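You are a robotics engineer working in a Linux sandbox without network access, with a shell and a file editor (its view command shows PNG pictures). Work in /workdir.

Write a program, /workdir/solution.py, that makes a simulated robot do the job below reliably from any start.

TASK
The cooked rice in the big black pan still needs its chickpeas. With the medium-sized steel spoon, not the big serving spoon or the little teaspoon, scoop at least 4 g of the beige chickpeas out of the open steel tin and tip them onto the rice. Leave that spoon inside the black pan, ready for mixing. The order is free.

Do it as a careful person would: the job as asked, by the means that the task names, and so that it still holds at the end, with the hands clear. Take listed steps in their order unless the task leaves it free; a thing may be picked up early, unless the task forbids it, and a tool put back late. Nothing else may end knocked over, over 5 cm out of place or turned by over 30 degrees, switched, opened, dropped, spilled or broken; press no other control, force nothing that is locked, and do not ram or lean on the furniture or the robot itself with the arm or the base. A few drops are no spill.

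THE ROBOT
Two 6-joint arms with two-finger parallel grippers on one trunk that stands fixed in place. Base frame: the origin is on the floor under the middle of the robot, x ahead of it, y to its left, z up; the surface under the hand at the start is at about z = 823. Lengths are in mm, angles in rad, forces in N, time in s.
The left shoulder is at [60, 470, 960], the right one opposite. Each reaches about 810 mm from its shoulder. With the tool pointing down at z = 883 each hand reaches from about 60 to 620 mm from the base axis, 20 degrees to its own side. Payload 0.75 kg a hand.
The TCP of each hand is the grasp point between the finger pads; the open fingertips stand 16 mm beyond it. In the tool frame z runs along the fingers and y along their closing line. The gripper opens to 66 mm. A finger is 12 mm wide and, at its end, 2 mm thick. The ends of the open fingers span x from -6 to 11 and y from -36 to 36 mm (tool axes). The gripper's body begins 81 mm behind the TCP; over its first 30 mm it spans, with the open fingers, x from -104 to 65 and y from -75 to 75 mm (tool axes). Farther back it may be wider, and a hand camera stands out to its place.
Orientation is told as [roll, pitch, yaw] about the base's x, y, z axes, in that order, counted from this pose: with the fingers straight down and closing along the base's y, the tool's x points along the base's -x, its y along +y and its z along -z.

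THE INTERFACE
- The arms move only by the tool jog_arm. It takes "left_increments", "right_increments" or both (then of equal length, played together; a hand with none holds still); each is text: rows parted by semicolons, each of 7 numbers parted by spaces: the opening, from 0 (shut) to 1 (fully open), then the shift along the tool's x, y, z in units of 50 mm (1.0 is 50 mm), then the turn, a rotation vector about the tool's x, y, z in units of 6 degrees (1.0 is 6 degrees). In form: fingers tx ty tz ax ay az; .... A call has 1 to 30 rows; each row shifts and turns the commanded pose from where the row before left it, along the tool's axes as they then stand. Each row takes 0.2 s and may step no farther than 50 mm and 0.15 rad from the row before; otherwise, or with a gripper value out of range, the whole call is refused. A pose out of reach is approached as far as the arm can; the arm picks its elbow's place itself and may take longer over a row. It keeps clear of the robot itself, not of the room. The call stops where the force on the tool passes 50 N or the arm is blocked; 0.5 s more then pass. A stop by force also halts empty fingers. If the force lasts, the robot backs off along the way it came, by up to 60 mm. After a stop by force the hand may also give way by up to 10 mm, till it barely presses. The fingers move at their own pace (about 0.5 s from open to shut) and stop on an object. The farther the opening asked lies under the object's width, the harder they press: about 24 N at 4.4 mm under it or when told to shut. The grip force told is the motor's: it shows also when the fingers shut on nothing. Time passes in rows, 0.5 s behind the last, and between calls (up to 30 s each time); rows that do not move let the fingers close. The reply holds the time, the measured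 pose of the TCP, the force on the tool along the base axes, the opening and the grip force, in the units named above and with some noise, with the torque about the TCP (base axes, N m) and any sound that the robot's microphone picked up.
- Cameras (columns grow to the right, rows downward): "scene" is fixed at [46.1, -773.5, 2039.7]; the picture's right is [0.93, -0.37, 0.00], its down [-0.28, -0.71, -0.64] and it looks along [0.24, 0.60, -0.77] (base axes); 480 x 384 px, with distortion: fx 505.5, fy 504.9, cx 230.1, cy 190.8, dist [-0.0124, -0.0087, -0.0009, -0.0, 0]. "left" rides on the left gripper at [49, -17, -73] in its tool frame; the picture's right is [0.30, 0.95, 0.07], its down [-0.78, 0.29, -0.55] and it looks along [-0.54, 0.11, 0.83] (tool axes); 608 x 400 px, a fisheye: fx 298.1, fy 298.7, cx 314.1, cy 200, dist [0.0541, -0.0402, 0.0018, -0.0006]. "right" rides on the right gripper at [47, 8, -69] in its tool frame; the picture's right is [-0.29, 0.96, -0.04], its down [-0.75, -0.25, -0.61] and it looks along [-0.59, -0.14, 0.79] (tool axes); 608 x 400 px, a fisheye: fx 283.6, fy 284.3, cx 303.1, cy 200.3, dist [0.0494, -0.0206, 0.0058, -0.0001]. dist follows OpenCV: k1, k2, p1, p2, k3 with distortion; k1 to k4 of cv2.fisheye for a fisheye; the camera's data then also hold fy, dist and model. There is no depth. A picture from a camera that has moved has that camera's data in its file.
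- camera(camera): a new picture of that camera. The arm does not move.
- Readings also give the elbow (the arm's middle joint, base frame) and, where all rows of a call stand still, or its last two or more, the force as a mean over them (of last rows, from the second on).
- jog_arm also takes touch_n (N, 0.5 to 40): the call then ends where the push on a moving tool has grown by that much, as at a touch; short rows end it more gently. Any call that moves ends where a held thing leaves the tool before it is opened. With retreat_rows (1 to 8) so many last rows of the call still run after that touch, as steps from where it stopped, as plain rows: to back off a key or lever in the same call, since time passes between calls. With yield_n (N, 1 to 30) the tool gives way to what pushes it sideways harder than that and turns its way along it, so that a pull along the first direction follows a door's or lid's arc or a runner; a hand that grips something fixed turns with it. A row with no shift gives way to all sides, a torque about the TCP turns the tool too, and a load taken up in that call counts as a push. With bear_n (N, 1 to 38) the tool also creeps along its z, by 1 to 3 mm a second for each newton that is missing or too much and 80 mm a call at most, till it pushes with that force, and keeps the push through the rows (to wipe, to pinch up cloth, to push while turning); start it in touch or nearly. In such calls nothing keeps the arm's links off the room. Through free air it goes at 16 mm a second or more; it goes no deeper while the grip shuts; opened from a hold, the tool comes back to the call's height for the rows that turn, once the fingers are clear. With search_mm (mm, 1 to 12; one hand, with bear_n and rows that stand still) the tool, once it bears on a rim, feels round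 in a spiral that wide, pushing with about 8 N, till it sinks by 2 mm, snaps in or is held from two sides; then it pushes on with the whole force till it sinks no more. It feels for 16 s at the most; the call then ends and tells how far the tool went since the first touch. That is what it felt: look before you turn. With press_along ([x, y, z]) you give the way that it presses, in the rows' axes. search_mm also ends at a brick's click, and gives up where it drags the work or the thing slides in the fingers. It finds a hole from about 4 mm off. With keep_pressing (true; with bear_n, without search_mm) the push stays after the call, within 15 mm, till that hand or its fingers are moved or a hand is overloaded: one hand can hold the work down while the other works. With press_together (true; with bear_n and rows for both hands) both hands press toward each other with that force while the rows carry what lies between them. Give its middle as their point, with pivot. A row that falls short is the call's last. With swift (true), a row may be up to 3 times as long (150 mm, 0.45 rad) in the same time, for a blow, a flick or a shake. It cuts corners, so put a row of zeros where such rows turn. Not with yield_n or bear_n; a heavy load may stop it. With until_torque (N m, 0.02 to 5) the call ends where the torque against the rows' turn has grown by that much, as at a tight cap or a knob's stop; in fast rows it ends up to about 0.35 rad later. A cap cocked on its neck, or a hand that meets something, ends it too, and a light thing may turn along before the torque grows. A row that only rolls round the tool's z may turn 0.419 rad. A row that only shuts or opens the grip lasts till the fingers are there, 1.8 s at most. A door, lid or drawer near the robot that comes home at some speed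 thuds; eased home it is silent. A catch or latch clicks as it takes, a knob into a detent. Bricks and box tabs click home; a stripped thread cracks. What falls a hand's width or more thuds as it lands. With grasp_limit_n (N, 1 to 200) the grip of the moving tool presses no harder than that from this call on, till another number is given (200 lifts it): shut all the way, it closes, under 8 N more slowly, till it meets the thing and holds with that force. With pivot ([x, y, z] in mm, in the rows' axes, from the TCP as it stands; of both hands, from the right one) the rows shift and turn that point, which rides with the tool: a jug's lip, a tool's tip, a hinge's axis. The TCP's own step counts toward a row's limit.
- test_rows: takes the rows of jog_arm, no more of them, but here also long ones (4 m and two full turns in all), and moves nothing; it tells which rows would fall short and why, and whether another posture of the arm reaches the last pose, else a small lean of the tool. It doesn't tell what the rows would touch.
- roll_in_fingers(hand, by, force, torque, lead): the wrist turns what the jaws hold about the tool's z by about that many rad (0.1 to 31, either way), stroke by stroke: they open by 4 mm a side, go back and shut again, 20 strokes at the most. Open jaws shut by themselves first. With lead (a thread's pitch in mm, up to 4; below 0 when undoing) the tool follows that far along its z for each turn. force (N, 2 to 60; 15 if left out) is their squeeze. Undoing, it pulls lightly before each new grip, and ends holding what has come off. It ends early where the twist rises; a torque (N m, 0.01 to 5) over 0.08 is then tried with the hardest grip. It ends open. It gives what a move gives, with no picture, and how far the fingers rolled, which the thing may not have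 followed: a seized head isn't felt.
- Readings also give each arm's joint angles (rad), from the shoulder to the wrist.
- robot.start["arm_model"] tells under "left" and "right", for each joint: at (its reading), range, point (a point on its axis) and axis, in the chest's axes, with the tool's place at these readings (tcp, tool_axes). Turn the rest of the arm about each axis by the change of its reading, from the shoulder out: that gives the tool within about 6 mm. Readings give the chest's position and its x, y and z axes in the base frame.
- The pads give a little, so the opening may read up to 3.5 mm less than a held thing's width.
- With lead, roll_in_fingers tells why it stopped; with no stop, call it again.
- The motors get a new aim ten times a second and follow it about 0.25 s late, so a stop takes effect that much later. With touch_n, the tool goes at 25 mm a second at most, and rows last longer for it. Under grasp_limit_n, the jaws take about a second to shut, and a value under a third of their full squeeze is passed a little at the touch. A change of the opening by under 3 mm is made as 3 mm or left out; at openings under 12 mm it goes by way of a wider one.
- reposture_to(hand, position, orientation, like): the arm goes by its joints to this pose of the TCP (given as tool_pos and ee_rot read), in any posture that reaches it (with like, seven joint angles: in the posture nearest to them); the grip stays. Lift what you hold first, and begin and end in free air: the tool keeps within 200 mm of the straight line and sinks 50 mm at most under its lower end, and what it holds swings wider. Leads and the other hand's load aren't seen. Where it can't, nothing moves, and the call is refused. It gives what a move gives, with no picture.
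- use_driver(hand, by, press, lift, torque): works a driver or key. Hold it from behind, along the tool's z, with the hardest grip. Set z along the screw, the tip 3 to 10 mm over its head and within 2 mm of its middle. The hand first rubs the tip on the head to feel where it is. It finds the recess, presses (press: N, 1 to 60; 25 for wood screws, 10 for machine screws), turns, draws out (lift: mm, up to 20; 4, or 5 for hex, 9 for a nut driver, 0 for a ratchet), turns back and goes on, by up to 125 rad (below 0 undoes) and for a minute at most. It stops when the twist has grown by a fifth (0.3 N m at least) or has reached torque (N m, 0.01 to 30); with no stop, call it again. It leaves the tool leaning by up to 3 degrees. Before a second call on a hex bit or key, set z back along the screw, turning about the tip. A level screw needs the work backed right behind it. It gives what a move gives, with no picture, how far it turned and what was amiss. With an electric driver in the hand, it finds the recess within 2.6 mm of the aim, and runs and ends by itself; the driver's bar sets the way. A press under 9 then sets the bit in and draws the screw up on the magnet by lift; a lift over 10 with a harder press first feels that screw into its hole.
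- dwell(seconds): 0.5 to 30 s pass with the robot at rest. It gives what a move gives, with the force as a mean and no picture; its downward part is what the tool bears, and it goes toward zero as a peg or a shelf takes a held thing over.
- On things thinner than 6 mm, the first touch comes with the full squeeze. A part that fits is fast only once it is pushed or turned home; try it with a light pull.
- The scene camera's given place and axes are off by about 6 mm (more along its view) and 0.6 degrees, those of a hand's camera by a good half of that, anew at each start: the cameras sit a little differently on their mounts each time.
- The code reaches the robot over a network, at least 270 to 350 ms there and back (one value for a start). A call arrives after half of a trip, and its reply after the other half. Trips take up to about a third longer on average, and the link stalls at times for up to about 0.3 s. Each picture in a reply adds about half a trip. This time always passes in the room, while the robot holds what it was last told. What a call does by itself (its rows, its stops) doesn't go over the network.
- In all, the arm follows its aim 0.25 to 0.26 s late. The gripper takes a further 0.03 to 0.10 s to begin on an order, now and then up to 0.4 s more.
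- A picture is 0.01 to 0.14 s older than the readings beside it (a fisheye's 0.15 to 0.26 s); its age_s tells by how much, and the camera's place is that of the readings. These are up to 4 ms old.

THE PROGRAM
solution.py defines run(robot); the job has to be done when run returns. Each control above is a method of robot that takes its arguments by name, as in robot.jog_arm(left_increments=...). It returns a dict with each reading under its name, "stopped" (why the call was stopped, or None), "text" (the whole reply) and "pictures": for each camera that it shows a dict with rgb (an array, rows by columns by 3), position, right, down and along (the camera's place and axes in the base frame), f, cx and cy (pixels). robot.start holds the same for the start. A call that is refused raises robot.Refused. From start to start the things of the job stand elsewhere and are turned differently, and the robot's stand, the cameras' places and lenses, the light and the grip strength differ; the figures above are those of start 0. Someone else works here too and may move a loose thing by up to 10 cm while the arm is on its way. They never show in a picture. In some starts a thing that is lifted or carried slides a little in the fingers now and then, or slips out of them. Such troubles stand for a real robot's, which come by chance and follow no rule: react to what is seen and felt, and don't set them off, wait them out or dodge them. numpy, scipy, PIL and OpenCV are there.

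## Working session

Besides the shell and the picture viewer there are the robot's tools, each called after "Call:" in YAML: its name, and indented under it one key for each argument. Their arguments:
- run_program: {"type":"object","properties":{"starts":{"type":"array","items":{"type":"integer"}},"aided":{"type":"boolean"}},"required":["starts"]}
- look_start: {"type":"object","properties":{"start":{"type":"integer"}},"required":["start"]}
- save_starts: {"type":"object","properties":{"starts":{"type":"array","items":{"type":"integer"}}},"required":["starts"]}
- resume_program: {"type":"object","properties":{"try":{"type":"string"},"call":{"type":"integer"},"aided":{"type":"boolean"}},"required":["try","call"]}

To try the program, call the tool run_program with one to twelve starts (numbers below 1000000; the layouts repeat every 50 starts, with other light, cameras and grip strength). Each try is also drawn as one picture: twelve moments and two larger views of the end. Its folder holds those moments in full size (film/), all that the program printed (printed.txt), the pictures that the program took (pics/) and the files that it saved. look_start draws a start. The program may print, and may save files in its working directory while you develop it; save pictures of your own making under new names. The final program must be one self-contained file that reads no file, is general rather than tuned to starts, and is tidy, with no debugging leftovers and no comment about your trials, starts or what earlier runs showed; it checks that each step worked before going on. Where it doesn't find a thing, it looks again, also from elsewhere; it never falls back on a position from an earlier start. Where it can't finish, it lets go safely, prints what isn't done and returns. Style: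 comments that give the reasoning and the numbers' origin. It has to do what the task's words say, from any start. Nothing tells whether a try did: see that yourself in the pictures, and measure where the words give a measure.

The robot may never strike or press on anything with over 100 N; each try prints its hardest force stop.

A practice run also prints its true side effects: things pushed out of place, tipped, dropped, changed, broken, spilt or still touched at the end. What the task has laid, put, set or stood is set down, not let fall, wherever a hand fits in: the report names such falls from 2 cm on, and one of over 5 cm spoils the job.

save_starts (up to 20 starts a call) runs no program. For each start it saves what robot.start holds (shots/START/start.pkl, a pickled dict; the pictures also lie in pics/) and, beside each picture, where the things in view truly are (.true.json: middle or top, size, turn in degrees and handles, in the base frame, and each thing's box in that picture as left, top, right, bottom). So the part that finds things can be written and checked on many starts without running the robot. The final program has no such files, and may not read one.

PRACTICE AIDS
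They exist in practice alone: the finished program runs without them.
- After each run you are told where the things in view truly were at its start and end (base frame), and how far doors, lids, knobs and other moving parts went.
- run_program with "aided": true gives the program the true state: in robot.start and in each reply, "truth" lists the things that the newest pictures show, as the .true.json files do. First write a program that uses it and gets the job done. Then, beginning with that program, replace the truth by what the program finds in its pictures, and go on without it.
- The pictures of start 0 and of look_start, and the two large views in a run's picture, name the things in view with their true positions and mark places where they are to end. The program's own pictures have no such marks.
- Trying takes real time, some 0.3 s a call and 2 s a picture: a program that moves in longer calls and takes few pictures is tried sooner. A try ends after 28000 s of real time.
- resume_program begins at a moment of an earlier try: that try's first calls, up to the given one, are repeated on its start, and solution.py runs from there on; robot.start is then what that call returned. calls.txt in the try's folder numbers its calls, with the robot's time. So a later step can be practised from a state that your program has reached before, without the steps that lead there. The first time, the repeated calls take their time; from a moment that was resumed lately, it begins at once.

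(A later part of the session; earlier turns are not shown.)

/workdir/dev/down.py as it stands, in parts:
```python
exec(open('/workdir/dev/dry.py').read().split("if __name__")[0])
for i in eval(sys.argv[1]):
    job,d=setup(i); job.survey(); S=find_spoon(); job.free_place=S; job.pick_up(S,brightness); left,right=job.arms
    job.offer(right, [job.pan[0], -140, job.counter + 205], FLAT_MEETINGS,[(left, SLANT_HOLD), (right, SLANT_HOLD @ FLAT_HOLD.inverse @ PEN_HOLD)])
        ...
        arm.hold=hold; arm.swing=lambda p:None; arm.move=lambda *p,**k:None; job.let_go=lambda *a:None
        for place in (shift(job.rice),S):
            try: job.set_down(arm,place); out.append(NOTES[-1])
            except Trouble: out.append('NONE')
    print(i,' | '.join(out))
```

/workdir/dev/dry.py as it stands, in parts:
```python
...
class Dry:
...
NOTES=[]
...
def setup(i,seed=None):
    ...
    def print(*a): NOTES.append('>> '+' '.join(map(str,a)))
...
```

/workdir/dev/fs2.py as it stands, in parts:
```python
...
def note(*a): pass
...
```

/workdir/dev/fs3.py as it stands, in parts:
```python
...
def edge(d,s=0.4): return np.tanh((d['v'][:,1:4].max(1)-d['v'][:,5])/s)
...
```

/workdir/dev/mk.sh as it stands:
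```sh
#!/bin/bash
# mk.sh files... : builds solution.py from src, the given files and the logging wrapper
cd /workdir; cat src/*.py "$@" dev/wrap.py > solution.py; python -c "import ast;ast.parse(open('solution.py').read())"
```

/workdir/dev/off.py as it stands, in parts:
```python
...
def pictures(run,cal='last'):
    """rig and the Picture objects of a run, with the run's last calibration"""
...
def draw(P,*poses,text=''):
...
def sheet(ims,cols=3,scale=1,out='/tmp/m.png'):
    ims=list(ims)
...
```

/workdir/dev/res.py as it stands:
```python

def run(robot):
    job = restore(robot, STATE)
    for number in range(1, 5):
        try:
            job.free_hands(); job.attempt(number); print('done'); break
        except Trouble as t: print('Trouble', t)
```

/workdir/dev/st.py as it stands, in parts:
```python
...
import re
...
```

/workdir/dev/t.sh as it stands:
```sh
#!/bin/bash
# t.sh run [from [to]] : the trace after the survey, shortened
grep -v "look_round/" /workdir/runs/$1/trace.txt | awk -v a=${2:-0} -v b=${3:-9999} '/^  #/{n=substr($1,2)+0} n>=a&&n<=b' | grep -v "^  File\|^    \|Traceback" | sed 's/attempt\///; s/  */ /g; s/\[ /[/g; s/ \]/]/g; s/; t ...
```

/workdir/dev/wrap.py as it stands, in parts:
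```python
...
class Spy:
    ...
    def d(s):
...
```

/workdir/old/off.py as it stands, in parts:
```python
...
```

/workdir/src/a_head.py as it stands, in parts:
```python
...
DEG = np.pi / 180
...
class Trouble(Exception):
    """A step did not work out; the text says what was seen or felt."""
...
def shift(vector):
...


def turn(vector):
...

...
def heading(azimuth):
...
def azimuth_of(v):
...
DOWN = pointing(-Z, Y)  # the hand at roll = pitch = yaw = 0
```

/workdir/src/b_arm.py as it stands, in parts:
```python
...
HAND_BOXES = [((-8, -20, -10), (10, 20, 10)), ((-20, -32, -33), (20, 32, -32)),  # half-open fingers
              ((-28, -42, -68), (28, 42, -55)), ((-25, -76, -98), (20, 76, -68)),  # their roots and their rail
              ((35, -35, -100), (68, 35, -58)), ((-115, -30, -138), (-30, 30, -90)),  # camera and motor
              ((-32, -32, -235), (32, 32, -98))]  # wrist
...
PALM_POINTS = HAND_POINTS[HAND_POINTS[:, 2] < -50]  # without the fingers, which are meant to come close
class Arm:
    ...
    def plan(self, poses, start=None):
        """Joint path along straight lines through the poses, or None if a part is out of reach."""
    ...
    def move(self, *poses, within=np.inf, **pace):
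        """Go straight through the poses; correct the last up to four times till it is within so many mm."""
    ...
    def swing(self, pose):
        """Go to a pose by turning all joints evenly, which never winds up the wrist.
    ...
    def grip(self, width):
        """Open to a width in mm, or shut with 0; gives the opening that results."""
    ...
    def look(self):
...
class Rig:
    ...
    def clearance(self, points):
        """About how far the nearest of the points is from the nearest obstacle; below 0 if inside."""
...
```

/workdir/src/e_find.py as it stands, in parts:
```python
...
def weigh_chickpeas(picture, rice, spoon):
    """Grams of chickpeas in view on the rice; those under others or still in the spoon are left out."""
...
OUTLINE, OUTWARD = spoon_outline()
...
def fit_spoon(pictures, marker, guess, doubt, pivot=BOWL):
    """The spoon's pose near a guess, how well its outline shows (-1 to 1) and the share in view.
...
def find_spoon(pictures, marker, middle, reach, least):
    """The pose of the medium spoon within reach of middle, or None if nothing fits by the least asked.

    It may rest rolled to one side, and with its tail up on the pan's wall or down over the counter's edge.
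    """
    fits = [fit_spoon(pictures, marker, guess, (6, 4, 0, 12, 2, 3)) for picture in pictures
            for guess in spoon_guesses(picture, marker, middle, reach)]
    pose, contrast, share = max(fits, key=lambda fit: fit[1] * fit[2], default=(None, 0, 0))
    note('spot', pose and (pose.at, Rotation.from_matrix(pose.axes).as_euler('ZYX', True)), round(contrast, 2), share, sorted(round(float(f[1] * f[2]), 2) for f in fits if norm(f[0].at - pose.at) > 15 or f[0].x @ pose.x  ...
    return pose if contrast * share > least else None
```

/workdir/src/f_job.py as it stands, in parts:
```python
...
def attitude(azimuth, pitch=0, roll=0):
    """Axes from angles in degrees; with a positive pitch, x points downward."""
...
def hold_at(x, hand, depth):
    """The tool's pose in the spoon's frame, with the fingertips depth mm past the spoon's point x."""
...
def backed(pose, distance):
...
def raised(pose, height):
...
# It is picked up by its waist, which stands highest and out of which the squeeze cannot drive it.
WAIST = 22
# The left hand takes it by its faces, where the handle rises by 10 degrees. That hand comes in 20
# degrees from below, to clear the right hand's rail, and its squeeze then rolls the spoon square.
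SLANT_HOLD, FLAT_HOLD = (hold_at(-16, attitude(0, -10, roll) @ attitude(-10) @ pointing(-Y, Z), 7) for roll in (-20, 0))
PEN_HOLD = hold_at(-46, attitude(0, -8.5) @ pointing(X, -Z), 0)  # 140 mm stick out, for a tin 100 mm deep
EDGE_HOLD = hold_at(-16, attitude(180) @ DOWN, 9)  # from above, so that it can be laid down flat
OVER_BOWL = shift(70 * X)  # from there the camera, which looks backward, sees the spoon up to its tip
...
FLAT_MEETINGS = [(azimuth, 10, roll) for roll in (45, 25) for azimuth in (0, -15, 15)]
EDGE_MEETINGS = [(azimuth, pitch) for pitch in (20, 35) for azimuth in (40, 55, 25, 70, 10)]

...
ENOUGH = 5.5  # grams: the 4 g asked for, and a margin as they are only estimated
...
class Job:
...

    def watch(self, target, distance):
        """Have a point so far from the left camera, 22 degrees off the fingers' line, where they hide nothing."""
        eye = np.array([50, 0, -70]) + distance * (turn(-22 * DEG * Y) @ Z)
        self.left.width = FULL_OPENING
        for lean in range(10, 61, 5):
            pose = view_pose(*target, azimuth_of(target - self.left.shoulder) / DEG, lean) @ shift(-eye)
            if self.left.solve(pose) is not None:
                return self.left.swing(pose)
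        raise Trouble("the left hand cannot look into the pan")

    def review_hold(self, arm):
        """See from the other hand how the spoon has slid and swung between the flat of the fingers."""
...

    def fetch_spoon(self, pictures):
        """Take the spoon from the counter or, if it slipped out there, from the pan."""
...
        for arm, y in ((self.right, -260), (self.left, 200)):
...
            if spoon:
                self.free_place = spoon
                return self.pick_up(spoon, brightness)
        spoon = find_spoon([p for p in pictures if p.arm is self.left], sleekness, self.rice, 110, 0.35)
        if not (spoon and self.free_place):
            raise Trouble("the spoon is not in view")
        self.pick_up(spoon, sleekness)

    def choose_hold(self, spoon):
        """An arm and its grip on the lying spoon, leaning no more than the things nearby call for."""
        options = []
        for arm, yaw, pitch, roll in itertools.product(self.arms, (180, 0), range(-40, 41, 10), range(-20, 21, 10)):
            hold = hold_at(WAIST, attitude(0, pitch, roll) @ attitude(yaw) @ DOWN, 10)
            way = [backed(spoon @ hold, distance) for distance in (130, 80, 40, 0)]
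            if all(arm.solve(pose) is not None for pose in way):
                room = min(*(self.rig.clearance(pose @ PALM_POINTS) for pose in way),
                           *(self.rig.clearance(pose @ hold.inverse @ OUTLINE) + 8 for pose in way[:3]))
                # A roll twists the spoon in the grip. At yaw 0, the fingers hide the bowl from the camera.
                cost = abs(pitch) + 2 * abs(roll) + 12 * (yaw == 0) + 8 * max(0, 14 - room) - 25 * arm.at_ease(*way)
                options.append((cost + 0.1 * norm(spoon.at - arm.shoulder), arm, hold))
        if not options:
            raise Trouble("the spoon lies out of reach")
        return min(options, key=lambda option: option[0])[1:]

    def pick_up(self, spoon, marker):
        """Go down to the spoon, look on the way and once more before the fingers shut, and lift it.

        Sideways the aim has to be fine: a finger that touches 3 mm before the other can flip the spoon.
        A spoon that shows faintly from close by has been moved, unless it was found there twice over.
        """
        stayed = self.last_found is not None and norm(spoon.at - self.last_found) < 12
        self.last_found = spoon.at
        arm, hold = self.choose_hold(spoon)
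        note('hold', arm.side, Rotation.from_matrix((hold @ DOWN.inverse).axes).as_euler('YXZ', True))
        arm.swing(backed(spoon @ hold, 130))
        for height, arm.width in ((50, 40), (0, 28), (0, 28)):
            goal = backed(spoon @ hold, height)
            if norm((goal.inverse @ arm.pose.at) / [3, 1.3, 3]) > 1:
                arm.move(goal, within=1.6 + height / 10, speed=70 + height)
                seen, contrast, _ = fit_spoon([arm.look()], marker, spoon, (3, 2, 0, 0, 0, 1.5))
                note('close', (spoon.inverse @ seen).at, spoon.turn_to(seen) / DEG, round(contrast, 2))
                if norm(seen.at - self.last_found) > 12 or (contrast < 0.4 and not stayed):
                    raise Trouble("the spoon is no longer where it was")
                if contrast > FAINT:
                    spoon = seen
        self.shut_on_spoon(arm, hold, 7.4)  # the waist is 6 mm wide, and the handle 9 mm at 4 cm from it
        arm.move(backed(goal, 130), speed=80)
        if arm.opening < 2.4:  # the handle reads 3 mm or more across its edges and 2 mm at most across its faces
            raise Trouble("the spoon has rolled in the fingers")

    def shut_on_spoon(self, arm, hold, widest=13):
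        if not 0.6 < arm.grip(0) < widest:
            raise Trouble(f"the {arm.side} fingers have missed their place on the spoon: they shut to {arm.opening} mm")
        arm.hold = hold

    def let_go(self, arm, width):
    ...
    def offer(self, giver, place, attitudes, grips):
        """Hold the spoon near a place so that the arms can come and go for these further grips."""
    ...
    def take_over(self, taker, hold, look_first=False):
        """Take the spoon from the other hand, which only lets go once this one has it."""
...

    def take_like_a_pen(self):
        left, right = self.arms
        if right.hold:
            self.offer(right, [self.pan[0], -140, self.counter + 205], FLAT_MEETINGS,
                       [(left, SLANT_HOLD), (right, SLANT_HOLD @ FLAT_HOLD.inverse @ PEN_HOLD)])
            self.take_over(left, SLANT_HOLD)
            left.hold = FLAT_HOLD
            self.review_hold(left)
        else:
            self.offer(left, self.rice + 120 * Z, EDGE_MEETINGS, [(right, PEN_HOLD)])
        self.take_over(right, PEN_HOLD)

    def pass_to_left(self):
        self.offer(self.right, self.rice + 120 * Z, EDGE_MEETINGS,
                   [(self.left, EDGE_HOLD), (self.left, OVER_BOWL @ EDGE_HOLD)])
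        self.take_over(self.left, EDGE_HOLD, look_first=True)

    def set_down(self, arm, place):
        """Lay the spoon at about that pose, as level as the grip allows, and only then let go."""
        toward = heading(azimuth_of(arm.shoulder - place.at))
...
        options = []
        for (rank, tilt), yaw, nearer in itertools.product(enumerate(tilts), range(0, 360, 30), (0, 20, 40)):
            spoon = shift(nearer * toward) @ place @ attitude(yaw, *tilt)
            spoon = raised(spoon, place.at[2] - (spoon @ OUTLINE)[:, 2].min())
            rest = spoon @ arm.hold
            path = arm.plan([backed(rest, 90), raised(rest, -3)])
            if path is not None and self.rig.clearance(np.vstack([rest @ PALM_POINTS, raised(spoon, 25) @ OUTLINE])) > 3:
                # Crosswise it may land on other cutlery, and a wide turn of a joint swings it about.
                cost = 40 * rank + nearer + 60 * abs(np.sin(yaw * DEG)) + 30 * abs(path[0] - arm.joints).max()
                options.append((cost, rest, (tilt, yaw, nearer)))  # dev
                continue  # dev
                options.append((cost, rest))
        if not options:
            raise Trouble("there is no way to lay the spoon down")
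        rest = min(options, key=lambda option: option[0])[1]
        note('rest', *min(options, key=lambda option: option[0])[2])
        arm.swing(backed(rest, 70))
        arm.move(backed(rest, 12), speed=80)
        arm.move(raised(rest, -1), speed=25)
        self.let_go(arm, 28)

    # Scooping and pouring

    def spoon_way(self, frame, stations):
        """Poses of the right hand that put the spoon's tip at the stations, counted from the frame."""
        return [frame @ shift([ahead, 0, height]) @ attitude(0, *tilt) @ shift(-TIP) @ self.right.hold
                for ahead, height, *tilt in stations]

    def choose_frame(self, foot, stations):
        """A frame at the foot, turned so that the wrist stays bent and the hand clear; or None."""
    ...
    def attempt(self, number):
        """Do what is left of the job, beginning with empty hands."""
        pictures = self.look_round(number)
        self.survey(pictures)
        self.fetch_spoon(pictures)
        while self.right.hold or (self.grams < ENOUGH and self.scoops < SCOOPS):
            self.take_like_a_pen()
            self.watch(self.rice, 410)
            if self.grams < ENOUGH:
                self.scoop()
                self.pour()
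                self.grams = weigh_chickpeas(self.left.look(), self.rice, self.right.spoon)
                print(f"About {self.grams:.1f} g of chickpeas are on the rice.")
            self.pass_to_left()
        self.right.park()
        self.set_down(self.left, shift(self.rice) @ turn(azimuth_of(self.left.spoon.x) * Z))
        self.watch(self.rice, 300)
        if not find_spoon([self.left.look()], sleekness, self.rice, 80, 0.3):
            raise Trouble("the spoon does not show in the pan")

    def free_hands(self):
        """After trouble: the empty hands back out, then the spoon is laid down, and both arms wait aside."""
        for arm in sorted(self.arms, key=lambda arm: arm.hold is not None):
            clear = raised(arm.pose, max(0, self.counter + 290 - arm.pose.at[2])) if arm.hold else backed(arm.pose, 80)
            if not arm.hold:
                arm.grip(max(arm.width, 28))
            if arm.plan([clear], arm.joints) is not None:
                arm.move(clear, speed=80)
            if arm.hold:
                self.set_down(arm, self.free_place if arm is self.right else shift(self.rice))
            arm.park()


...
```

```bash
cd /workdir; dev/t.sh 039_start1 0 66; cat > dev/pics.py <<'E'
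# pics.py run n... : pictures by call number
exec(open('/workdir/dev/off.py').read())
rig,Ps=pictures(sys.argv[1]); ns=list(map(int,sys.argv[2:])); sheet([draw(P,text=f'#{P.n} {P.tag}') for P in Ps if P.n in ns],2 if len(ns) in (2,4) else 3,1 if len(ns) in (1,2,4) else 0.8)
E
grep cam runs/039_start1/trace.txt | head -30 | awk '{printf "%s%s ", $1, substr($3,1,1)}'
```

```text
 #2 t185 R free_hands/grip p[266.9 -106.6 1043.4] op1.4/44.2 F[1 -3 -2]
 #3 t187 R free_hands/move p[187.3 -102. 1047.5] err[0.2 -0.3 1.] op1.4/44.2 F[4 -12 0]
 #4 t192 R free_hands/park/swing p[230.7 -469.2 1120.9] err[0.7 0.8 0.9] op1.4/44.2 F[4 2 -8]
rest (0, 55) 330 0
 #6 t198 L free_hands/set_down/swing p[443.7 165.6 940.2] err[-2.2 0.9 -2.3] op1.4/44.2 F[12 -6 0] | c[21.2 -6.8 2.7] h[-4.3 -2.1 7.6] y-30 t57
 #7 t200 L free_hands/set_down/move p[421.4 141.6 894.6] err[-0.1 -1. -0.2] op1.4/44.2 F[6 -2 4] | c[20.7 -6.8 3.4] h[-4.8 -3. 7.4] y-30 t57
 #8 t202 L free_hands/set_down/move p[417.5 138.2 884.5] err[1. 0.2 0.6] op1.7/44.2 F[5 -2 6] | c[21. -6.3 3.7] h[-5.3 -2. 8.] y-31 t56
 #9 t203 L set_down/let_go/grip p[415.6 136.3 881.3] op27.6/44.2 F[7 -4 5] | c[22.4 -9. -2.1] h[-3.8 -5.3 3.] y-31 t40
 #10 t206 L set_down/let_go/move p[450.3 168.1 946.] err[0.9 0.9 -1.] op27.6/44.2 F[-22 9 -4] | c[23.2 -8.5 78.2] h[-3.1 -4.3 82.6] y-32 t34
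 #11 t211 L free_hands/park/swing p[230. 471. 1119.5] err[-0. 1. -0.5] op27.6/44.2 F[9 -2 9]
counter 823 tin [398.5 -175. 923.] rice [434. 130. 866.] 43.0 [array([516., -160., 915.]), array([510., -280., 915.])]
spot (array([571.3, -394.1, 822.7]), array([96. , -0.3, -26.7])) 0.53 1.0 [0.51, 0.52]
spot (array([656.8, 38.9, 823.2]), array([54.2, 0.2, -15.7])) 0.54 0.85799634 [0.26, 0.26]
spot (array([433.7, 124.6, 866.6]), array([-37.8, 0.5, -11.9])) 0.52 1.0 [0.33, 0.33]
hold left [-10. 0. 0.]
 #32 t266 L fetch_spoon/pick_up/swing p[454.3 146.5 1014.] err[-0.6 -0.9 0.] op65.8/66.0 F[-17 12 -7]
 #33 t268 L fetch_spoon/pick_up/move p[454.1 125. 936.9] err[-1.3 -1.5 0.2] op39.6/66.0 F[5 -2 5] | c[22.8 5.7 59.1] h[48.6 3.5 56.3] y-33 t22
 #34 cam left fetch_spoon/pick_up/look
close [-2.4 0.2 -0.] [-0. 0. -0.5] 0.52
 #35 t271 L fetch_spoon/pick_up/move p[452.1 113.7 888.9] err[-1.6 -1.2 0.3] op27.6/66.0 F[5 -3 5] | c[20.2 5.8 10.8] h[46.5 4. 6.8] y-33 t20
 #36 t272 L fetch_spoon/pick_up/move p[453.7 114.5 888.] err[-0. -0.4 -0.5] op27.6/66.0 F[6 -3 7] | c[20.9 3.7 10.2] h[47.1 1.9 6.1] y-33 t19
 #37 cam left fetch_spoon/pick_up/look
close [2.6 0.9 -0.] [0. -0. 0.6] 0.45
 #38 t274 L fetch_spoon/pick_up/move p[455.6 113.2 888.6] err[-0.9 -1. 0.3] op27.6/66.0 F[-16 12 -1] | c[23.1 4.2 10.5] h[49.4 2.8 6.5] y-33 t19
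 #39 cam left fetch_spoon/pick_up/look
close [-3.8 -0. 0.] [0. 0. 0.5] 0.42
 #40 t276 L pick_up/shut_on_spoon/grip p[456.3 114. 888.1] op1.0/66.0 F[-16 11 0] | c[21.3 9.1 0.9] h[47.4 9.2 -3.3] y-38 t87
 #41 t279 L fetch_spoon/pick_up/move p[455.8 148.5 1012.3] err[0. 0.4 -1.4] op1.0/66.0 F[-2 0 -9] | c[20.1 8.2 1.7] h[45.9 9.5 -2.6] y-38 t87
>> Trouble the spoon has rolled in the fingers
 #42 t280 R free_hands/grip p[243.1 -395.3 1128.9] op1.0/66.0 F[6 5 4]
 #43 t283 R free_hands/move p[244.3 -396.2 1209.4] err[1. -1.4 0.6] op1.0/66.0 F[-8 -3 -14]
 #44 t285 R free_hands/park/swing p[229.6 -470.1 1120.4] err[-0.4 -0.1 0.4] op1.0/66.0 F[9 2 9]
 #45 t288 L free_hands/move p[456.7 147.5 1112.9] err[0.9 -1. -0.1] op1.0/66.0 F[-24 16 -17] | c[21.4 8.7 2.] h[46.7 9.4 -2.1] y-38 t85
rest (0, 0) 0 0
 #46 t291 L free_hands/set_down/swing p[445. 127.9 956.9] err[-0.8 -2.1 0.3] op1.0/66.0 F[17 -15 2] | c[21.2 6.1 2.2] h[47.8 7. -2.4] y-1 t97
 #47 t294 L free_hands/set_down/move p[455.2 129.4 899.2] err[-0.6 -0.6 -0.3] op1.0/66.0 F[0 0 5] | c[21.3 5.6 1.6] h[46.9 6.7 -2.8] y-1 t97
 #48 t296 L free_hands/set_down/move p[457.4 129.3 886.3] err[-0.5 -0.7 -0.4] op1.0/66.0 F[3 -4 7] | c[21.5 5.7 1.6] h[47.1 6.7 -2.8] y-1 t97
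 #49 t297 L set_down/let_go/grip p[456.9 129.5 882.9] op28.1/66.0 F[6 -6 5] | c[21.2 7.4 8.4] h[47.1 7.4 5.9] y-1 t81
 #50 t300 L set_down/let_go/move p[442.4 127.9 961.5] err[-0.7 -1.6 -0.2] op28.1/66.0 F[-1 2 -9] | c[19.5 9.4 89.5] h[46.4 10.3 86.8] y-1 t74
 #51 t303 L free_hands/park/swing p[229.4 469.2 1119.1] err[-0.6 -0.8 -0.9] op28.1/66.0 F[9 -1 8]
counter 823 tin [398.5 -173.5 923.] rice [434. 130. 863.] 40.0 [array([518., -158., 915.]), array([512., -278., 915.])]
spot (array([568.5, -392.7, 823.8]), array([96.8, 0.8, -22.2])) 0.54 1.0 [0.53, 0.54]
spot (array([460. , -100.6, 823.1]), array([-177. , 0.1, 15.7])) 0.35 0.89705884 [0.29, 0.3]
spot (array([456.2, 188.5, 864.2]), array([132.3, 1.2, -15.9])) 0.15 1.0 [0.13, 0.14]
>> Trouble the spoon is not in view
#14l #16l #18l #20l #23r #25r #27r #29r #31r #34l #37l #39l #54l #56l #58l #60l #63r #65r #67r #69r #71r #80l #82l #84l #86l #89r #91r #93r #95r #104l 
```

```bash
cd /workdir; python - <<'E'
p='src/e_find.py'; s=open(p).read()
s=s.replace('''    It may rest rolled to one side, and with its tail up on the pan's wall or down over the counter's edge.
    """
    fits = [fit_spoon(pictures, marker, guess, (6, 4, 0, 12, 2, 3)) for picture in pictures
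''','''    It may rest rolled to one side, which only the sharp outline against the counter can tell.
    """
    doubt = (6, 4, 0, 12 if marker is brightness else 0, 2, 3)
    fits = [fit_spoon(pictures, marker, guess, doubt) for picture in pictures
''')
open(p,'w').write(s)
p='src/f_job.py'; s=open(p).read()
a=s.index("    def fetch_spoon"); b=s.index("    def choose_hold")
s=s[:a]+s[b:]
s=s.replace('''    def watch(self''','''    def locate_spoon(self, pictures):
        """The spoon's pose on the counter or, if it has been carried there, in the pan; and its marker."""
        # The outline fits the two other spoons by less than 0.6; in the pan only its handle shows.
        for arm, y in ((self.right, -260), (self.left, 200)):
            spoon = find_spoon([p for p in pictures if p.arm is arm], brightness, [440, y, self.counter], 300, 0.62)
            if spoon:
                self.free_place = spoon
                return spoon, brightness
        spoon = find_spoon([p for p in pictures if p.arm is self.left], sleekness, self.rice, 110, 0.35)
        if not (spoon and self.free_place):
            raise Trouble("the spoon is not in view")
        return spoon, sleekness

    def weigh(self, spoon):
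        """What has been seen on the rice once stays there, even if the spoon hides it later."""
        self.grams = max(self.grams, weigh_chickpeas(self.left.look(), self.rice, spoon))
        print(f"About {self.grams:.1f} g of chickpeas show on the rice.")

    def watch(self''')
s=s.replace('''        self.fetch_spoon(pictures)
''','''        spoon, marker = self.locate_spoon(pictures)
        if marker is sleekness:  # it is where it is to end, and the chickpeas may be there too
            self.watch(self.rice, 410)
            self.weigh(spoon)
            if self.grams >= ENOUGH:
                return
        self.pick_up(spoon, marker)
''')
s=s.replace('''                self.grams = weigh_chickpeas(self.left.look(), self.rice, self.right.spoon)
                print(f"About {self.grams:.1f} g of chickpeas are on the rice.")
''','''                self.weigh(self.right.spoon)
''')
s=s.replace('''        self.shut_on_spoon(arm, hold, 7.4)  # the waist is 6 mm wide, and the handle 9 mm at 4 cm from it
        arm.move(backed(goal, 130), speed=80)
        if arm.opening < 2.4:  # the handle reads 3 mm or more across its edges and 2 mm at most across its faces
''','''        self.shut_on_spoon(arm, hold, *WAIST_OPENING)
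        arm.move(backed(goal, 130), speed=80)
        if arm.opening < WAIST_OPENING[0]:
''')
s=s.replace('''hold, widest=13):
        if not 0.6 < arm.grip(0) < widest:''','''hold, least=0.6, most=13):
        if not least < arm.grip(0) < most:''')
s=s.replace('''WAIST = 22
''','''WAIST = 22
WAIST_OPENING = (2.4, 7.4)  # it is 2 mm thick and 6 mm wide; 4 cm farther back the handle is 9 mm wide
''')
open(p,'w').write(s)
E
dev/mk.sh /tmp/st.py dev/res.py
```

```text
(no output)
```

Call:
resume_program:
  try: "038_start1"
  call: 70
  aided: true

```text
start 1: the program ran to its end; ended at 428 s after 107 calls; force stops 0; side effects: none; picture: runs/040_start1/film.png
truly, at the start (base frame, mm): spoon middle [291.0, -346.0, 829.0], turned 103.0 degrees; chickpea tin middle [404.0, -180.0, 871.0], turned 93.0 degrees; black cooking pan middle [442.0, 124.0, 877.0], turned -37.0 degrees; steel tumbler middle [523.0, -165.0, 867.0], turned -97.0 degrees; steel tumbler middle [516.0, -286.0, 867.0], turned -58.0 degrees
truly, at the end (base frame, mm): spoon middle [442.0, 121.0, 873.0], turned -32.0 degrees; chickpea tin middle [404.0, -180.0, 871.0], turned 93.0 degrees; black cooking pan middle [442.0, 124.0, 877.0], turned -37.0 degrees; sponge middle [300.0, 588.0, 837.0]; chickpea tin lid middle [492.0, 388.0, 828.0], turned -140.0 degrees; dish brush middle [286.0, 783.0, 840.0], turned -85.0 degrees; steel tumbler middle [516.0, -286.0, 867.0], turned -58.0 degrees; steel rice spoon middle [519.0, -533.0, 832.0], turned -89.0 degrees
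truly, parts that move: rice cooker heat dial turns from 210 (shut) to 0 (open) degrees: 210 at the start, 210 to 210 on the way, 210 at the end; blender speed dial turns from 0 (shut) to 120 (open) degrees: 0 at the start, 0 to 0 on the way, 0 at the end
Trouble the spoon is not in view
Trouble the spoon is not in view
Trouble the spoon is not in view
Trouble the spoon is not in view
```

```bash
cd /workdir; dev/t.sh 040_start1 8 200 | grep -v free_hands/; python dev/pics.py 040_start1 14 16 18 20
```

```text
 #9 t203 L set_down/let_go/grip p[415.5 136.2 883.6] op27.6/44.2 F[-1 1 4] | c[22.5 -10.4 2.1] h[-3.7 -6. 6.5] y-32 t46
 #10 t206 L set_down/let_go/move p[449.1 166.9 948.5] err[-0.2 0. -0.7] op27.6/44.2 F[-22 7 -4] | c[22.5 -10.2 81.4] h[-3. -6.2 85.3] y-32 t46
counter 823 tin [398.5 -175. 923.] rice [434. 130. 865.] 42.0 [array([510., -280., 915.]), array([516., -160., 915.])]
spot (array([570.6, -394.6, 822.7]), array([96.2, -0.3, -25.6])) 0.56 1.0 [0.52, 0.53]
spot (array([657.2, 38.8, 822.8]), array([54.7, -0.2, -16.9])) 0.53 0.88235295 [0.26, 0.27]
spot (array([432.4, 125.4, 865.2]), array([143.1, 0.1, 0.])) 0.2 1.0 [0.13, 0.17]
>> Trouble the spoon is not in view
counter 823 tin [398.5 -175. 923.] rice [434. 130. 864.] 41.0 [array([518., -160., 915.]), array([510., -280., 915.])]
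spot (array([568. , -392.3, 824.]), array([96.9, 1. , -21.5])) 0.56 1.0 [0.51, 0.53]
spot (array([480.9, -97.1, 823.9]), array([-170.9, 0.9, 14.8])) 0.36 0.86764705 [0.29, 0.3]
spot (array([432.4, 124.2, 865.4]), array([145. , 1.3, 0.])) 0.2 1.0 [0.17, 0.19]
>> Trouble the spoon is not in view
counter 823 tin [398.5 -175. 923.] rice [434. 130. 864.] 41.0 [array([516., -160., 915.]), array([512., -280., 915.])]
spot (array([572. , -438. , 823.9]), array([-87.4, 0.9, 20.1])) 0.57 1.0 [0.55, 0.55]
spot (array([194.1, 363.1, 822.7]), array([-84.4, -0.3, 0.9])) 0.41 1.0 [0.36, 0.37]
spot (array([435.1, 122.3, 865.8]), array([144.4, 1.7, -0.])) 0.22 1.0 [0.13, 0.14]
>> Trouble the spoon is not in view
counter 823 tin [398.5 -175. 923.] rice [434. 130. 863.] 40.0 [array([516., -160., 915.]), array([510., -280., 915.])]
spot (array([569.8, -393.4, 823.4]), array([95.9, 0.4, -26.3])) 0.54 1.0 [0.53, 0.54]
spot (array([669.1, 48.1, 823.6]), array([53.9, 0.5, -13.3])) 0.45 1.0 [0.25, 0.28]
spot (array([443. , 119.3, 865.5]), array([-36.2, 2.4, -0.])) 0.18 1.0 [0.15, 0.16]
>> Trouble the spoon is not in view
CPU 74.584645938
```

View /tmp/m.png

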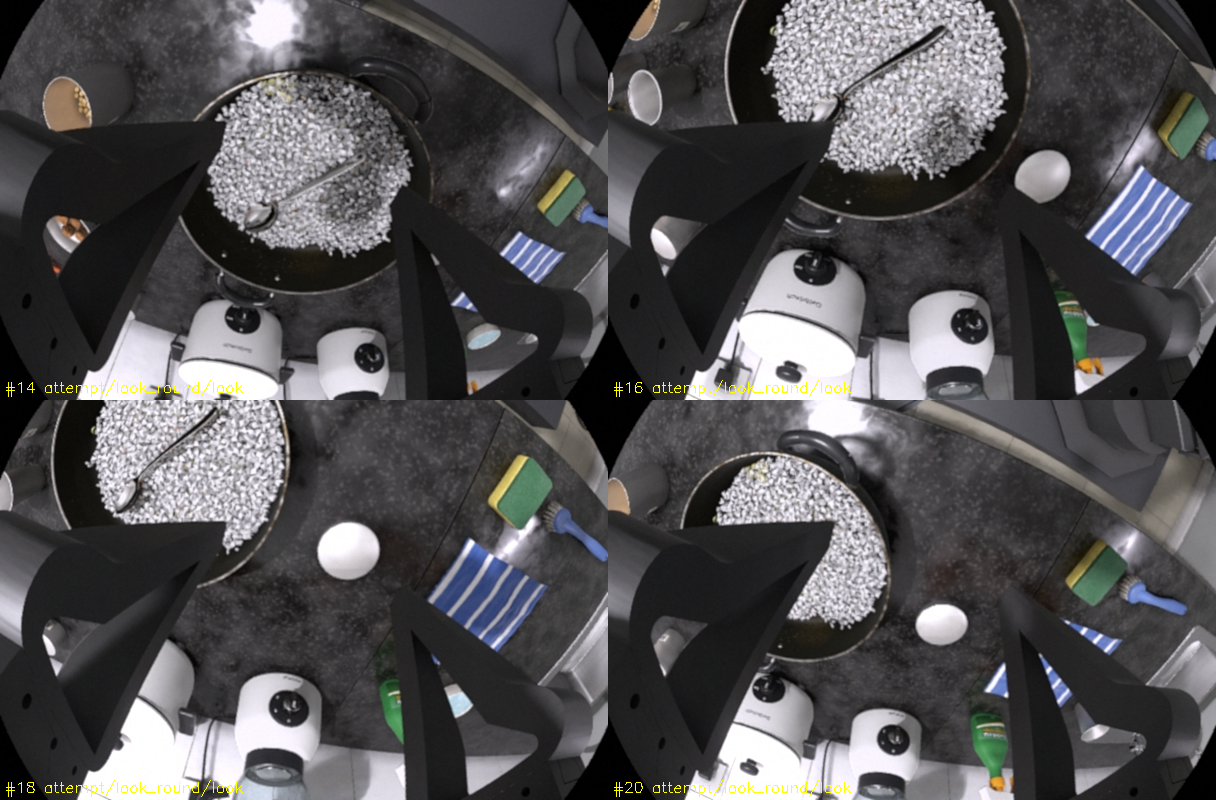

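```bash
cd /workdir; python - <<'E'
p='src/f_job.py'; s=open(p).read()
a=s.index('    def set_down(self'); b=s.index('    # Scooping and pouring')
s=s[:a]+'''    def places_in_pan(self, arm):
        toward = heading(azimuth_of(arm.shoulder - self.rice))
        return [shift(self.rice + nearer * toward) @ turn(azimuth_of(arm.spoon.x) * Z) for nearer in (0, 20, 40)]

    def places_on_counter(self):
        """Where the spoon lay, then places between that and the pan's foot, which must be on the counter too."""
        ways = [(self.pan + aside * X - self.free_place.at) * [1, 1, 0] for aside in (0, -100, 100)]
        return [shift(self.free_place.at) @ turn(azimuth_of(self.free_place.x) * Z)] + [
            shift(self.free_place.at + share * way) @ turn(azimuth_of(way) * Z)
            for share in (0.1, 0.2, 0.3, 0.4, 0.5) for way in ways]

    def set_down(self, arm, places):
        """Lay the spoon at one of the first places, as level as the grip allows, and only then let go."""
        tilts = [(0, 0), (20, 0), (35, 0), (45, 0), (0, 40), (0, 55), (0, 65)]  # pitch and roll
        options = []
        for (rank, place), tilt, yaw in itertools.product(enumerate(places), tilts, range(0, 360, 30)):
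            spoon = place @ attitude(yaw, *tilt)
            spoon = raised(spoon, place.at[2] - (spoon @ OUTLINE)[:, 2].min())
            rest = spoon @ arm.hold
            lying = raised(place @ attitude(yaw), 20) @ (1.1 * OUTLINE)
            if self.rig.clearance(np.vstack([rest @ PALM_POINTS, backed(rest, 45) @ PALM_POINTS, lying])) > 3:
                path = arm.plan([rest, backed(rest, 90)])
                if path is not None:
                    # Crosswise it may land on other cutlery, and a wide turn of a joint swings it about.
                    cost = 2 * sum(tilt) + 20 * rank + 60 * abs(np.sin(yaw * DEG)) + 30 * abs(path[0] - arm.joints).max()
                    rest.dev = (tilt, yaw, rank)  # dev
                    options.append((cost, rest))
        if not options:
            raise Trouble("there is no way to lay the spoon down")
        rest = min(options, key=lambda option: option[0])[1]
        note('rest', *rest.dev)
        arm.swing(backed(rest, 70))
        arm.move(backed(rest, 12), speed=80)
        arm.move(raised(rest, -1), speed=25)
        self.let_go(arm, 28)

'''+s[b:]
s=s.replace("self.set_down(self.left, shift(self.rice) @ turn(azimuth_of(self.left.spoon.x) * Z))","self.set_down(self.left, self.places_in_pan(self.left))")
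s=s.replace('''            if arm.hold:
                self.set_down(arm, self.free_place if arm is self.right else shift(self.rice))
''','''            if arm.hold:  # a tilted spoon falls flat on the counter, but stays stuck as it is in the rice
                self.set_down(arm, self.places_on_counter() + self.places_in_pan(arm))
''')
open(p,'w').write(s)
s=open('dev/down.py').read()
s=s.replace("for place in (shift(job.rice),S):","for place in (job.places_on_counter()+job.places_in_pan(arm),):").replace("out=[]","out=[]; t0=time.time()").replace("join(out))","join(out),round(time.time()-t0,1))")
open('dev/down.py','w').write(s)
E
export OMP_NUM_THREADS=1; python dev/down.py "range(20)" > /tmp/c1.txt & python dev/down.py "range(20,40)" > /tmp/c2.txt; wait; cat /tmp/c1.txt /tmp/c2.txt | sed 's/rest //g' | paste - - -
```

```text
0 (0, 55) 0 5 | (35, 0) 180 0 1.5	1 (0, 55) 330 11 | (45, 0) 180 0 1.6	2 (0, 55) 330 17 | (35, 0) 150 0 1.6
3 (0, 55) 0 16 | (45, 0) 0 0 1.6	4 (0, 55) 0 1 | (35, 0) 180 0 1.4	5 (0, 55) 0 17 | (35, 0) 150 0 1.3
6 (0, 65) 30 10 | (35, 0) 0 0 1.6	7 (0, 55) 0 8 | (45, 0) 0 0 1.6	8 (0, 55) 330 16 | (35, 0) 0 0 1.7
9 (0, 55) 330 16 | (35, 0) 180 0 1.5	10 (0, 55) 0 7 | (35, 0) 0 0 1.7	11 (0, 55) 330 16 | (35, 0) 0 0 1.5
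12 (0, 65) 0 16 | (45, 0) 180 0 1.7	13 (0, 55) 0 6 | (35, 0) 180 0 1.5	14 (0, 55) 150 16 | (35, 0) 0 0 1.5
15 (0, 55) 330 11 | (35, 0) 0 0 1.6	16 (0, 65) 0 16 | (35, 0) 0 0 1.6	17 (0, 55) 0 8 | (35, 0) 180 0 1.4
18 (0, 55) 0 16 | (35, 0) 0 0 1.4	19 (0, 55) 0 16 | (35, 0) 180 0 1.7	20 (0, 55) 330 16 | (35, 0) 180 0 1.6
21 (0, 55) 0 16 | (35, 0) 0 0 1.6	22 (0, 55) 330 17 | (35, 0) 0 0 1.5	23 (0, 55) 150 16 | (35, 0) 150 0 1.3
24 (0, 55) 0 2 | (35, 0) 180 0 1.2	25 (0, 65) 0 16 | (35, 0) 0 0 1.7	26 (0, 65) 0 16 | (35, 0) 330 0 1.5
27 (0, 55) 0 11 | (35, 0) 0 0 1.5	28 (0, 55) 150 16 | (35, 0) 0 0 1.5	29 (0, 55) 120 16 | (35, 0) 180 0 1.4
30 (0, 55) 330 4 | (35, 0) 0 0 1.6	31 (0, 55) 330 16 | (35, 0) 180 0 1.6	32 (0, 55) 0 16 | (35, 0) 180 0 1.5
33 (0, 55) 0 16 | (35, 0) 180 0 1.4	34 (0, 55) 330 8 | (35, 0) 330 0 1.3	35 (0, 65) 0 16 | (35, 0) 180 0 1.5
36 (0, 55) 330 17 | (35, 0) 0 0 1.6	37 (0, 55) 330 16 | (45, 0) 180 0 1.4	38 (0, 55) 300 5 | (35, 0) 0 0 1.6
39 (0, 55) 330 16 | (35, 0) 210 1 1.7		
```

```bash
cd /workdir; cat > /tmp/b.py <<'E'
exec(open('/workdir/dev/off.py').read())
dense=np.array([point for low, high in HAND_BOXES[1:] for point in itertools.product(*(np.linspace(a, b, int((b - a) / 5) + 2) for a, b in zip(low, high)))])
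def gap(a,b): return round(KDTree(a@dense).query(b@dense)[0].min())
print('now',[gap(SLANT_HOLD,hold_at(WAIST,attitude(y)@DOWN,10)) for y in (180,0)],gap(FLAT_HOLD,PEN_HOLD),gap(EDGE_HOLD,PEN_HOLD))
for yaw in (180,0): print(yaw,[(p,gap(FLAT_HOLD,hold_at(WAIST,attitude(0,p)@attitude(yaw)@DOWN,10))) for p in (-10,0,5,10,15,20)])
E
python /tmp/b.py
```

```text
now [28, 28] 37 40
180 [(-10, 3), (0, 2), (5, 3), (10, 8), (15, 14), (20, 18)]
0 [(-10, 2), (0, 4), (5, 11), (10, 16), (15, 19), (20, 18)]
```

```bash
cd /workdir; python - <<'E'
p='src/f_job.py'; s=open(p).read()
a=s.index('    def places_in_pan(self'); b=s.index('    # Scooping and pouring')
s=s[:a]+'''    def set_down(self, arm, place):
        """Lay the spoon at about that pose, as level as the grip allows, and only then let go."""
        toward = heading(azimuth_of(arm.shoulder - place.at))
        tilts = [(0, 0), (20, 0), (35, 0), (45, 0), (0, 55), (0, 65)]  # pitch and roll
        options = []
        for tilt, yaw, nearer in itertools.product(tilts, range(0, 360, 30), (0, 20, 40)):
            spoon = shift(nearer * toward) @ place @ attitude(yaw, *tilt)
            spoon = raised(spoon, place.at[2] - (spoon @ OUTLINE)[:, 2].min())
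            rest = spoon @ arm.hold
            path = arm.plan([backed(rest, 90), raised(rest, -3)])
            room = self.rig.clearance(np.vstack([rest @ PALM_POINTS, raised(spoon, 25) @ OUTLINE]))
            if path is not None and room > 3:
                # Crosswise it may land on other cutlery, and a wide turn of a joint swings it about.
                cost = 3 * sum(tilt) + nearer + 60 * abs(np.sin(yaw * DEG)) + 30 * abs(path[0] - arm.joints).max()
                rest.dev = (tilt, yaw, nearer)  # dev
                options.append((cost, rest))
        if not options:
            raise Trouble("there is no way to lay the spoon down")
        rest = min(options, key=lambda option: option[0])[1]
        note('rest', *rest.dev)
        arm.swing(backed(rest, 70))
        arm.move(backed(rest, 12), speed=80)
        arm.move(raised(rest, -1), speed=25)
        self.let_go(arm, 28)

'''+s[b:]
s=s.replace("self.set_down(self.left, self.places_in_pan(self.left))","self.set_down(self.left, shift(self.rice) @ turn(azimuth_of(self.left.spoon.x) * Z))")
s=s.replace('''            if arm.hold:  # a tilted spoon falls flat on the counter, but stays stuck as it is in the rice
                self.set_down(arm, self.places_on_counter() + self.places_in_pan(arm))
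''','''            if arm.hold:
                self.set_down(arm, self.free_place if arm is self.right else shift(self.rice))
''')
a=s.index('    def take_like_a_pen'); b=s.index('    def pass_to_left')
s=s[:a]+'''    def take_like_a_pen(self):
        left, right = self.arms
        if left.hold:
            self.offer(left, self.rice + 120 * Z, EDGE_MEETINGS, [(right, PEN_HOLD)])
            return self.take_over(right, PEN_HOLD)
        self.offer(right, [self.pan[0], -140, self.counter + 205], FLAT_MEETINGS,
                   [(left, SLANT_HOLD), (right, SLANT_HOLD @ FLAT_HOLD.inverse @ PEN_HOLD)])
        self.take_over(left, SLANT_HOLD)
        left.hold = FLAT_HOLD
        self.review_hold(left)
        try:
            self.take_over(right, PEN_HOLD)
        except Trouble:
            if left.hold:  # held from the side, it cannot be laid down flat; so the right hand takes it back
                self.let_go(right, 44)
                self.offer(left, left.spoon.at, FLAT_MEETINGS, [(right, BACK_HOLD)])
                self.take_over(right, BACK_HOLD)
            raise

'''+s[b:]
s=s.replace('''EDGE_HOLD = ''','''BACK_HOLD = hold_at(WAIST, attitude(180, -20) @ DOWN, 10)  # leaning away from the left hand's rail
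EDGE_HOLD = ''',1)
open(p,'w').write(s)
E
cat > dev/back.py <<'E'
exec(open('/workdir/dev/dry.py').read().split("if __name__")[0])
print(np.allclose(BACK_HOLD.axes,(attitude(0,20)@attitude(180)@DOWN).axes))
for i in eval(sys.argv[1]):
    NOTES.clear(); job,d=setup(i); sh=job.shut_on_spoon
    def shut(arm,hold,*a):
        if hold is PEN_HOLD: d.worst={}; raise Trouble('miss')
        sh(arm,hold,*a)
    job.shut_on_spoon=shut
    try: job.attempt(0)
    except Trouble as t: why=t
    job.free_hands(); print(i,why,{k:v[0] for k,v in d.worst.items()},*NOTES[-2:])
E
export OMP_NUM_THREADS=1; python dev/back.py "range(20)" > /tmp/c1.txt & python dev/back.py "range(20,40)" > /tmp/c2.txt; wait; cat /tmp/c1.txt /tmp/c2.txt | sed "s/[][{}():,'.]//g; s/  */ /g"
```

```text
True
0 miss obs 29 hand 20 up -92 x 11 low -281 meeting 0 60 0 0 10 45 330 rest 0 0 180 0
1 miss obs 33 hand 20 up -97 x 20 low -309 meeting 0 60 0 0 10 45 330 rest 0 0 180 0
2 miss obs 29 hand 20 up -93 x 45 low -286 meeting 0 60 0 0 10 45 330 rest 0 0 150 0
3 miss obs 27 hand 20 up 70 x 55 low -285 meeting -60 60 0 0 10 45 167 rest 0 0 330 0
4 miss obs 27 hand 20 up -93 x 61 low -270 meeting 0 60 0 0 10 45 331 rest 0 0 180 0
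5 miss obs 37 hand 20 up -89 x -57 low -269 meeting -30 60 0 0 10 45 371 rest 0 0 0 0
6 miss obs 19 hand 20 up 70 x 134 low -282 meeting -30 90 0 0 10 45 150 rest 0 0 180 20
7 miss obs 29 hand 20 up -97 x 20 low -307 meeting 0 60 0 0 10 45 330 rest 0 0 0 0
8 miss obs 27 hand 20 up -94 x 44 low -285 meeting 0 60 0 0 10 45 330 rest 0 0 180 0
9 miss obs 13 hand 15 up -93 x -4 low -273 meeting -30 30 0 0 10 45 340 rest 0 0 150 0
10 miss obs 29 hand 20 up -97 x 57 low -293 meeting 0 90 0 0 10 45 353 rest 0 0 0 0
11 miss obs 27 hand 20 up -97 x 57 low -292 meeting 0 90 0 0 10 45 353 rest 0 0 0 0
12 miss obs 37 hand 20 up 70 x 94 low -281 meeting -60 60 0 0 10 45 167 rest 0 0 180 0
13 miss obs 28 hand 20 up -95 x 103 low -274 meeting 0 90 0 0 10 45 364 rest 0 0 0 0
14 miss obs 30 hand 20 up -97 x 19 low -303 meeting 0 60 0 0 10 45 331 rest 0 0 180 0
15 miss obs 27 hand 20 up -94 x 95 low -295 meeting 0 60 0 0 10 45 327 rest 0 0 180 0
16 miss obs 33 hand 20 up 70 x 67 low -278 meeting -60 60 0 0 10 45 167 rest 0 0 180 0
17 miss obs 27 hand 20 up -93 x 75 low -280 meeting 0 60 0 0 10 45 330 rest 0 0 180 0
18 miss obs 37 hand 20 up -89 x -52 low -278 meeting -30 60 0 0 10 45 370 rest 0 0 300 0
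19 miss obs 27 hand 20 up -89 x 82 low -271 meeting -30 60 0 0 10 45 370 rest 0 0 180 0
True
20 miss obs 28 hand 20 up -95 x 94 low -280 meeting 0 60 0 0 10 45 331 rest 0 0 180 0
21 miss obs 17 hand 20 up 70 x 4 low -287 meeting -90 60 0 0 10 45 216 rest 0 0 0 20
22 miss obs 27 hand 20 up -98 x -34 low -302 meeting 0 90 0 0 10 45 352 rest 0 0 0 0
23 miss obs 37 hand 20 up -89 x -47 low -281 meeting -30 60 0 0 10 45 370 rest 0 0 0 0
24 miss obs 20 hand 20 up -97 x 4 low -299 meeting 0 60 0 0 10 45 330 rest 0 0 0 0
25 miss obs 37 hand 20 up 70 x 64 low -284 meeting -60 60 0 0 10 45 167 rest 0 0 0 0
26 miss obs 7 hand 20 up 70 x 125 low -287 meeting -30 90 0 0 10 45 150 rest 0 0 330 0
27 miss obs 32 hand 20 up -89 x 3 low -275 meeting -30 60 0 0 10 45 370 rest 0 0 0 0
28 miss obs 27 hand 20 up -89 x 61 low -277 meeting -30 60 0 0 10 45 370 rest 0 0 180 0
29 miss obs 28 hand 20 up -89 x 27 low -271 meeting -30 60 0 0 10 45 371 rest 0 0 0 0
30 miss obs 8 hand 20 up -96 x 6 low -286 meeting -60 90 0 0 10 45 439 rest 0 0 0 20
31 miss obs 32 hand 20 up -97 x 63 low -299 meeting 0 60 0 0 10 45 331 rest 0 0 180 0
32 miss obs 27 hand 20 up -89 x 63 low -278 meeting -30 60 0 0 10 45 370 rest 0 0 0 0
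33 miss obs 33 hand 20 up -89 x 93 low -275 meeting -30 60 0 0 10 45 370 rest 0 0 120 0
34 miss obs 13 hand 20 up 70 x 4 low -268 meeting -60 60 0 0 10 45 167 rest 0 0 300 0
35 miss obs 25 hand 2 up 89 x -17 low -272 meeting -60 -30 0 -0 10 25 134 rest 0 0 180 0
36 miss obs 28 hand 20 up -89 x 33 low -273 meeting -30 60 0 0 10 45 371 rest 0 0 180 0
37 miss obs 30 hand 20 up -89 x 92 low -283 meeting -30 60 0 0 10 45 369 rest 0 0 180 0
38 miss obs 30 hand 20 up 70 x 34 low -279 meeting -60 60 0 0 10 45 167 rest 0 0 0 0
39 miss obs 32 hand 20 up -97 x 9 low -309 meeting 0 60 0 0 10 45 330 rest 0 0 180 0
```

```bash
cd /workdir; python - <<'E'
p='src/f_job.py'; s=open(p).read()
s=s.replace("self.offer(left, left.spoon.at, FLAT_MEETINGS,","self.offer(left, left.spoon.at, BACK_MEETINGS,")
s=s.replace("EDGE_MEETINGS = ","BACK_MEETINGS = [(azimuth, pitch, 25) for pitch in (0, -10) for azimuth in (0, -15, 15)]\nEDGE_MEETINGS = ",1)
open(p,'w').write(s)
E
export OMP_NUM_THREADS=1; python dev/back.py "range(20)" > /tmp/c1.txt & python dev/back.py "range(20,40)" > /tmp/c2.txt; wait; cat /tmp/c1.txt /tmp/c2.txt | sed "s/[][{}():,'.]//g; s/  */ /g; s/ x .*meeting//; s/miss //; s/rest.*//" | paste - -
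```

```text
True	0 obs 37 hand 20 up 89 0 60 0 -15 -10 25 89 
1 obs 33 hand 20 up 89 0 60 0 -15 -10 25 89 	2 obs 27 hand 20 up 89 0 60 0 -15 -10 25 89 
3 obs 37 hand 0 up 89 -90 -30 0 15 -10 25 207 	4 obs 37 hand 20 up 89 0 60 0 -15 -10 25 89 
5 obs 30 hand 20 up 89 0 60 0 -15 -10 25 88 	6 obs 19 hand 4 up 89 -90 0 0 15 -10 25 205 
7 obs 28 hand 20 up 89 0 60 0 -15 -10 25 89 	8 obs 28 hand 20 up 89 0 60 0 -15 -10 25 89 
9 obs 19 hand 20 up 89 0 60 0 -15 -10 25 88 	10 obs 37 hand 20 up 89 0 90 0 -15 -10 25 130 
11 obs 27 hand 20 up 89 0 90 0 -15 -10 25 130 	12 obs 34 hand 1 up 89 -90 -30 0 15 -10 25 207 
13 obs 28 hand 20 up 89 0 90 0 -15 -10 25 117 	14 obs 33 hand 20 up 89 0 60 0 -15 -10 25 88 
15 obs 29 hand 20 up 89 0 90 0 -15 -10 25 119 	16 obs 26 hand 2 up 89 -120 -30 0 15 -10 25 269 
17 obs 37 hand 20 up 89 0 60 0 -15 -10 25 89 	18 obs 31 hand 20 up 89 -30 60 0 -15 -10 25 124 
19 obs 34 hand 20 up 89 0 60 0 -15 -10 25 88 	True
20 obs 28 hand 20 up 89 0 60 0 -15 -10 25 89 	21 obs 17 hand 1 up 89 -90 -30 0 15 -10 25 207 
22 obs 28 hand 20 up 89 0 90 0 -15 -10 25 130 	23 obs 34 hand 20 up 89 -30 60 0 -15 -10 25 124 
24 obs 20 hand 20 up 89 0 60 0 -15 -10 25 89 	25 obs 37 hand 0 up 89 -90 -30 0 15 -10 25 207 
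26 obs 7 hand 11 up 89 -60 0 0 15 -10 25 139 	27 obs 37 hand 20 up 89 0 60 0 -15 -10 25 88 
28 obs 31 hand 20 up 89 0 60 0 -15 -10 25 88 	29 obs 30 hand 20 up 89 0 60 0 -15 -10 25 88 
30 obs 8 hand 20 up 89 -30 90 0 -15 -10 25 159 	31 obs 33 hand 20 up 89 0 60 0 -15 -10 25 88 
32 obs 30 hand 20 up 89 -30 60 0 -15 -10 25 124 	33 obs 27 hand 20 up 89 0 60 0 -15 -10 25 88 
34 obs 13 hand 1 up 89 -150 -30 0 15 0 25 328 	35 obs 25 hand 3 up 89 -90 -30 0 15 0 25 201 
36 obs 31 hand 20 up 89 0 60 0 -15 -10 25 88 	37 obs 28 hand 20 up 89 -30 60 0 -15 -10 25 124 
38 obs 37 hand 1 up 89 -120 -30 0 15 0 25 265 	39 obs 33 hand 20 up 89 0 60 0 -15 -10 25 89 
```

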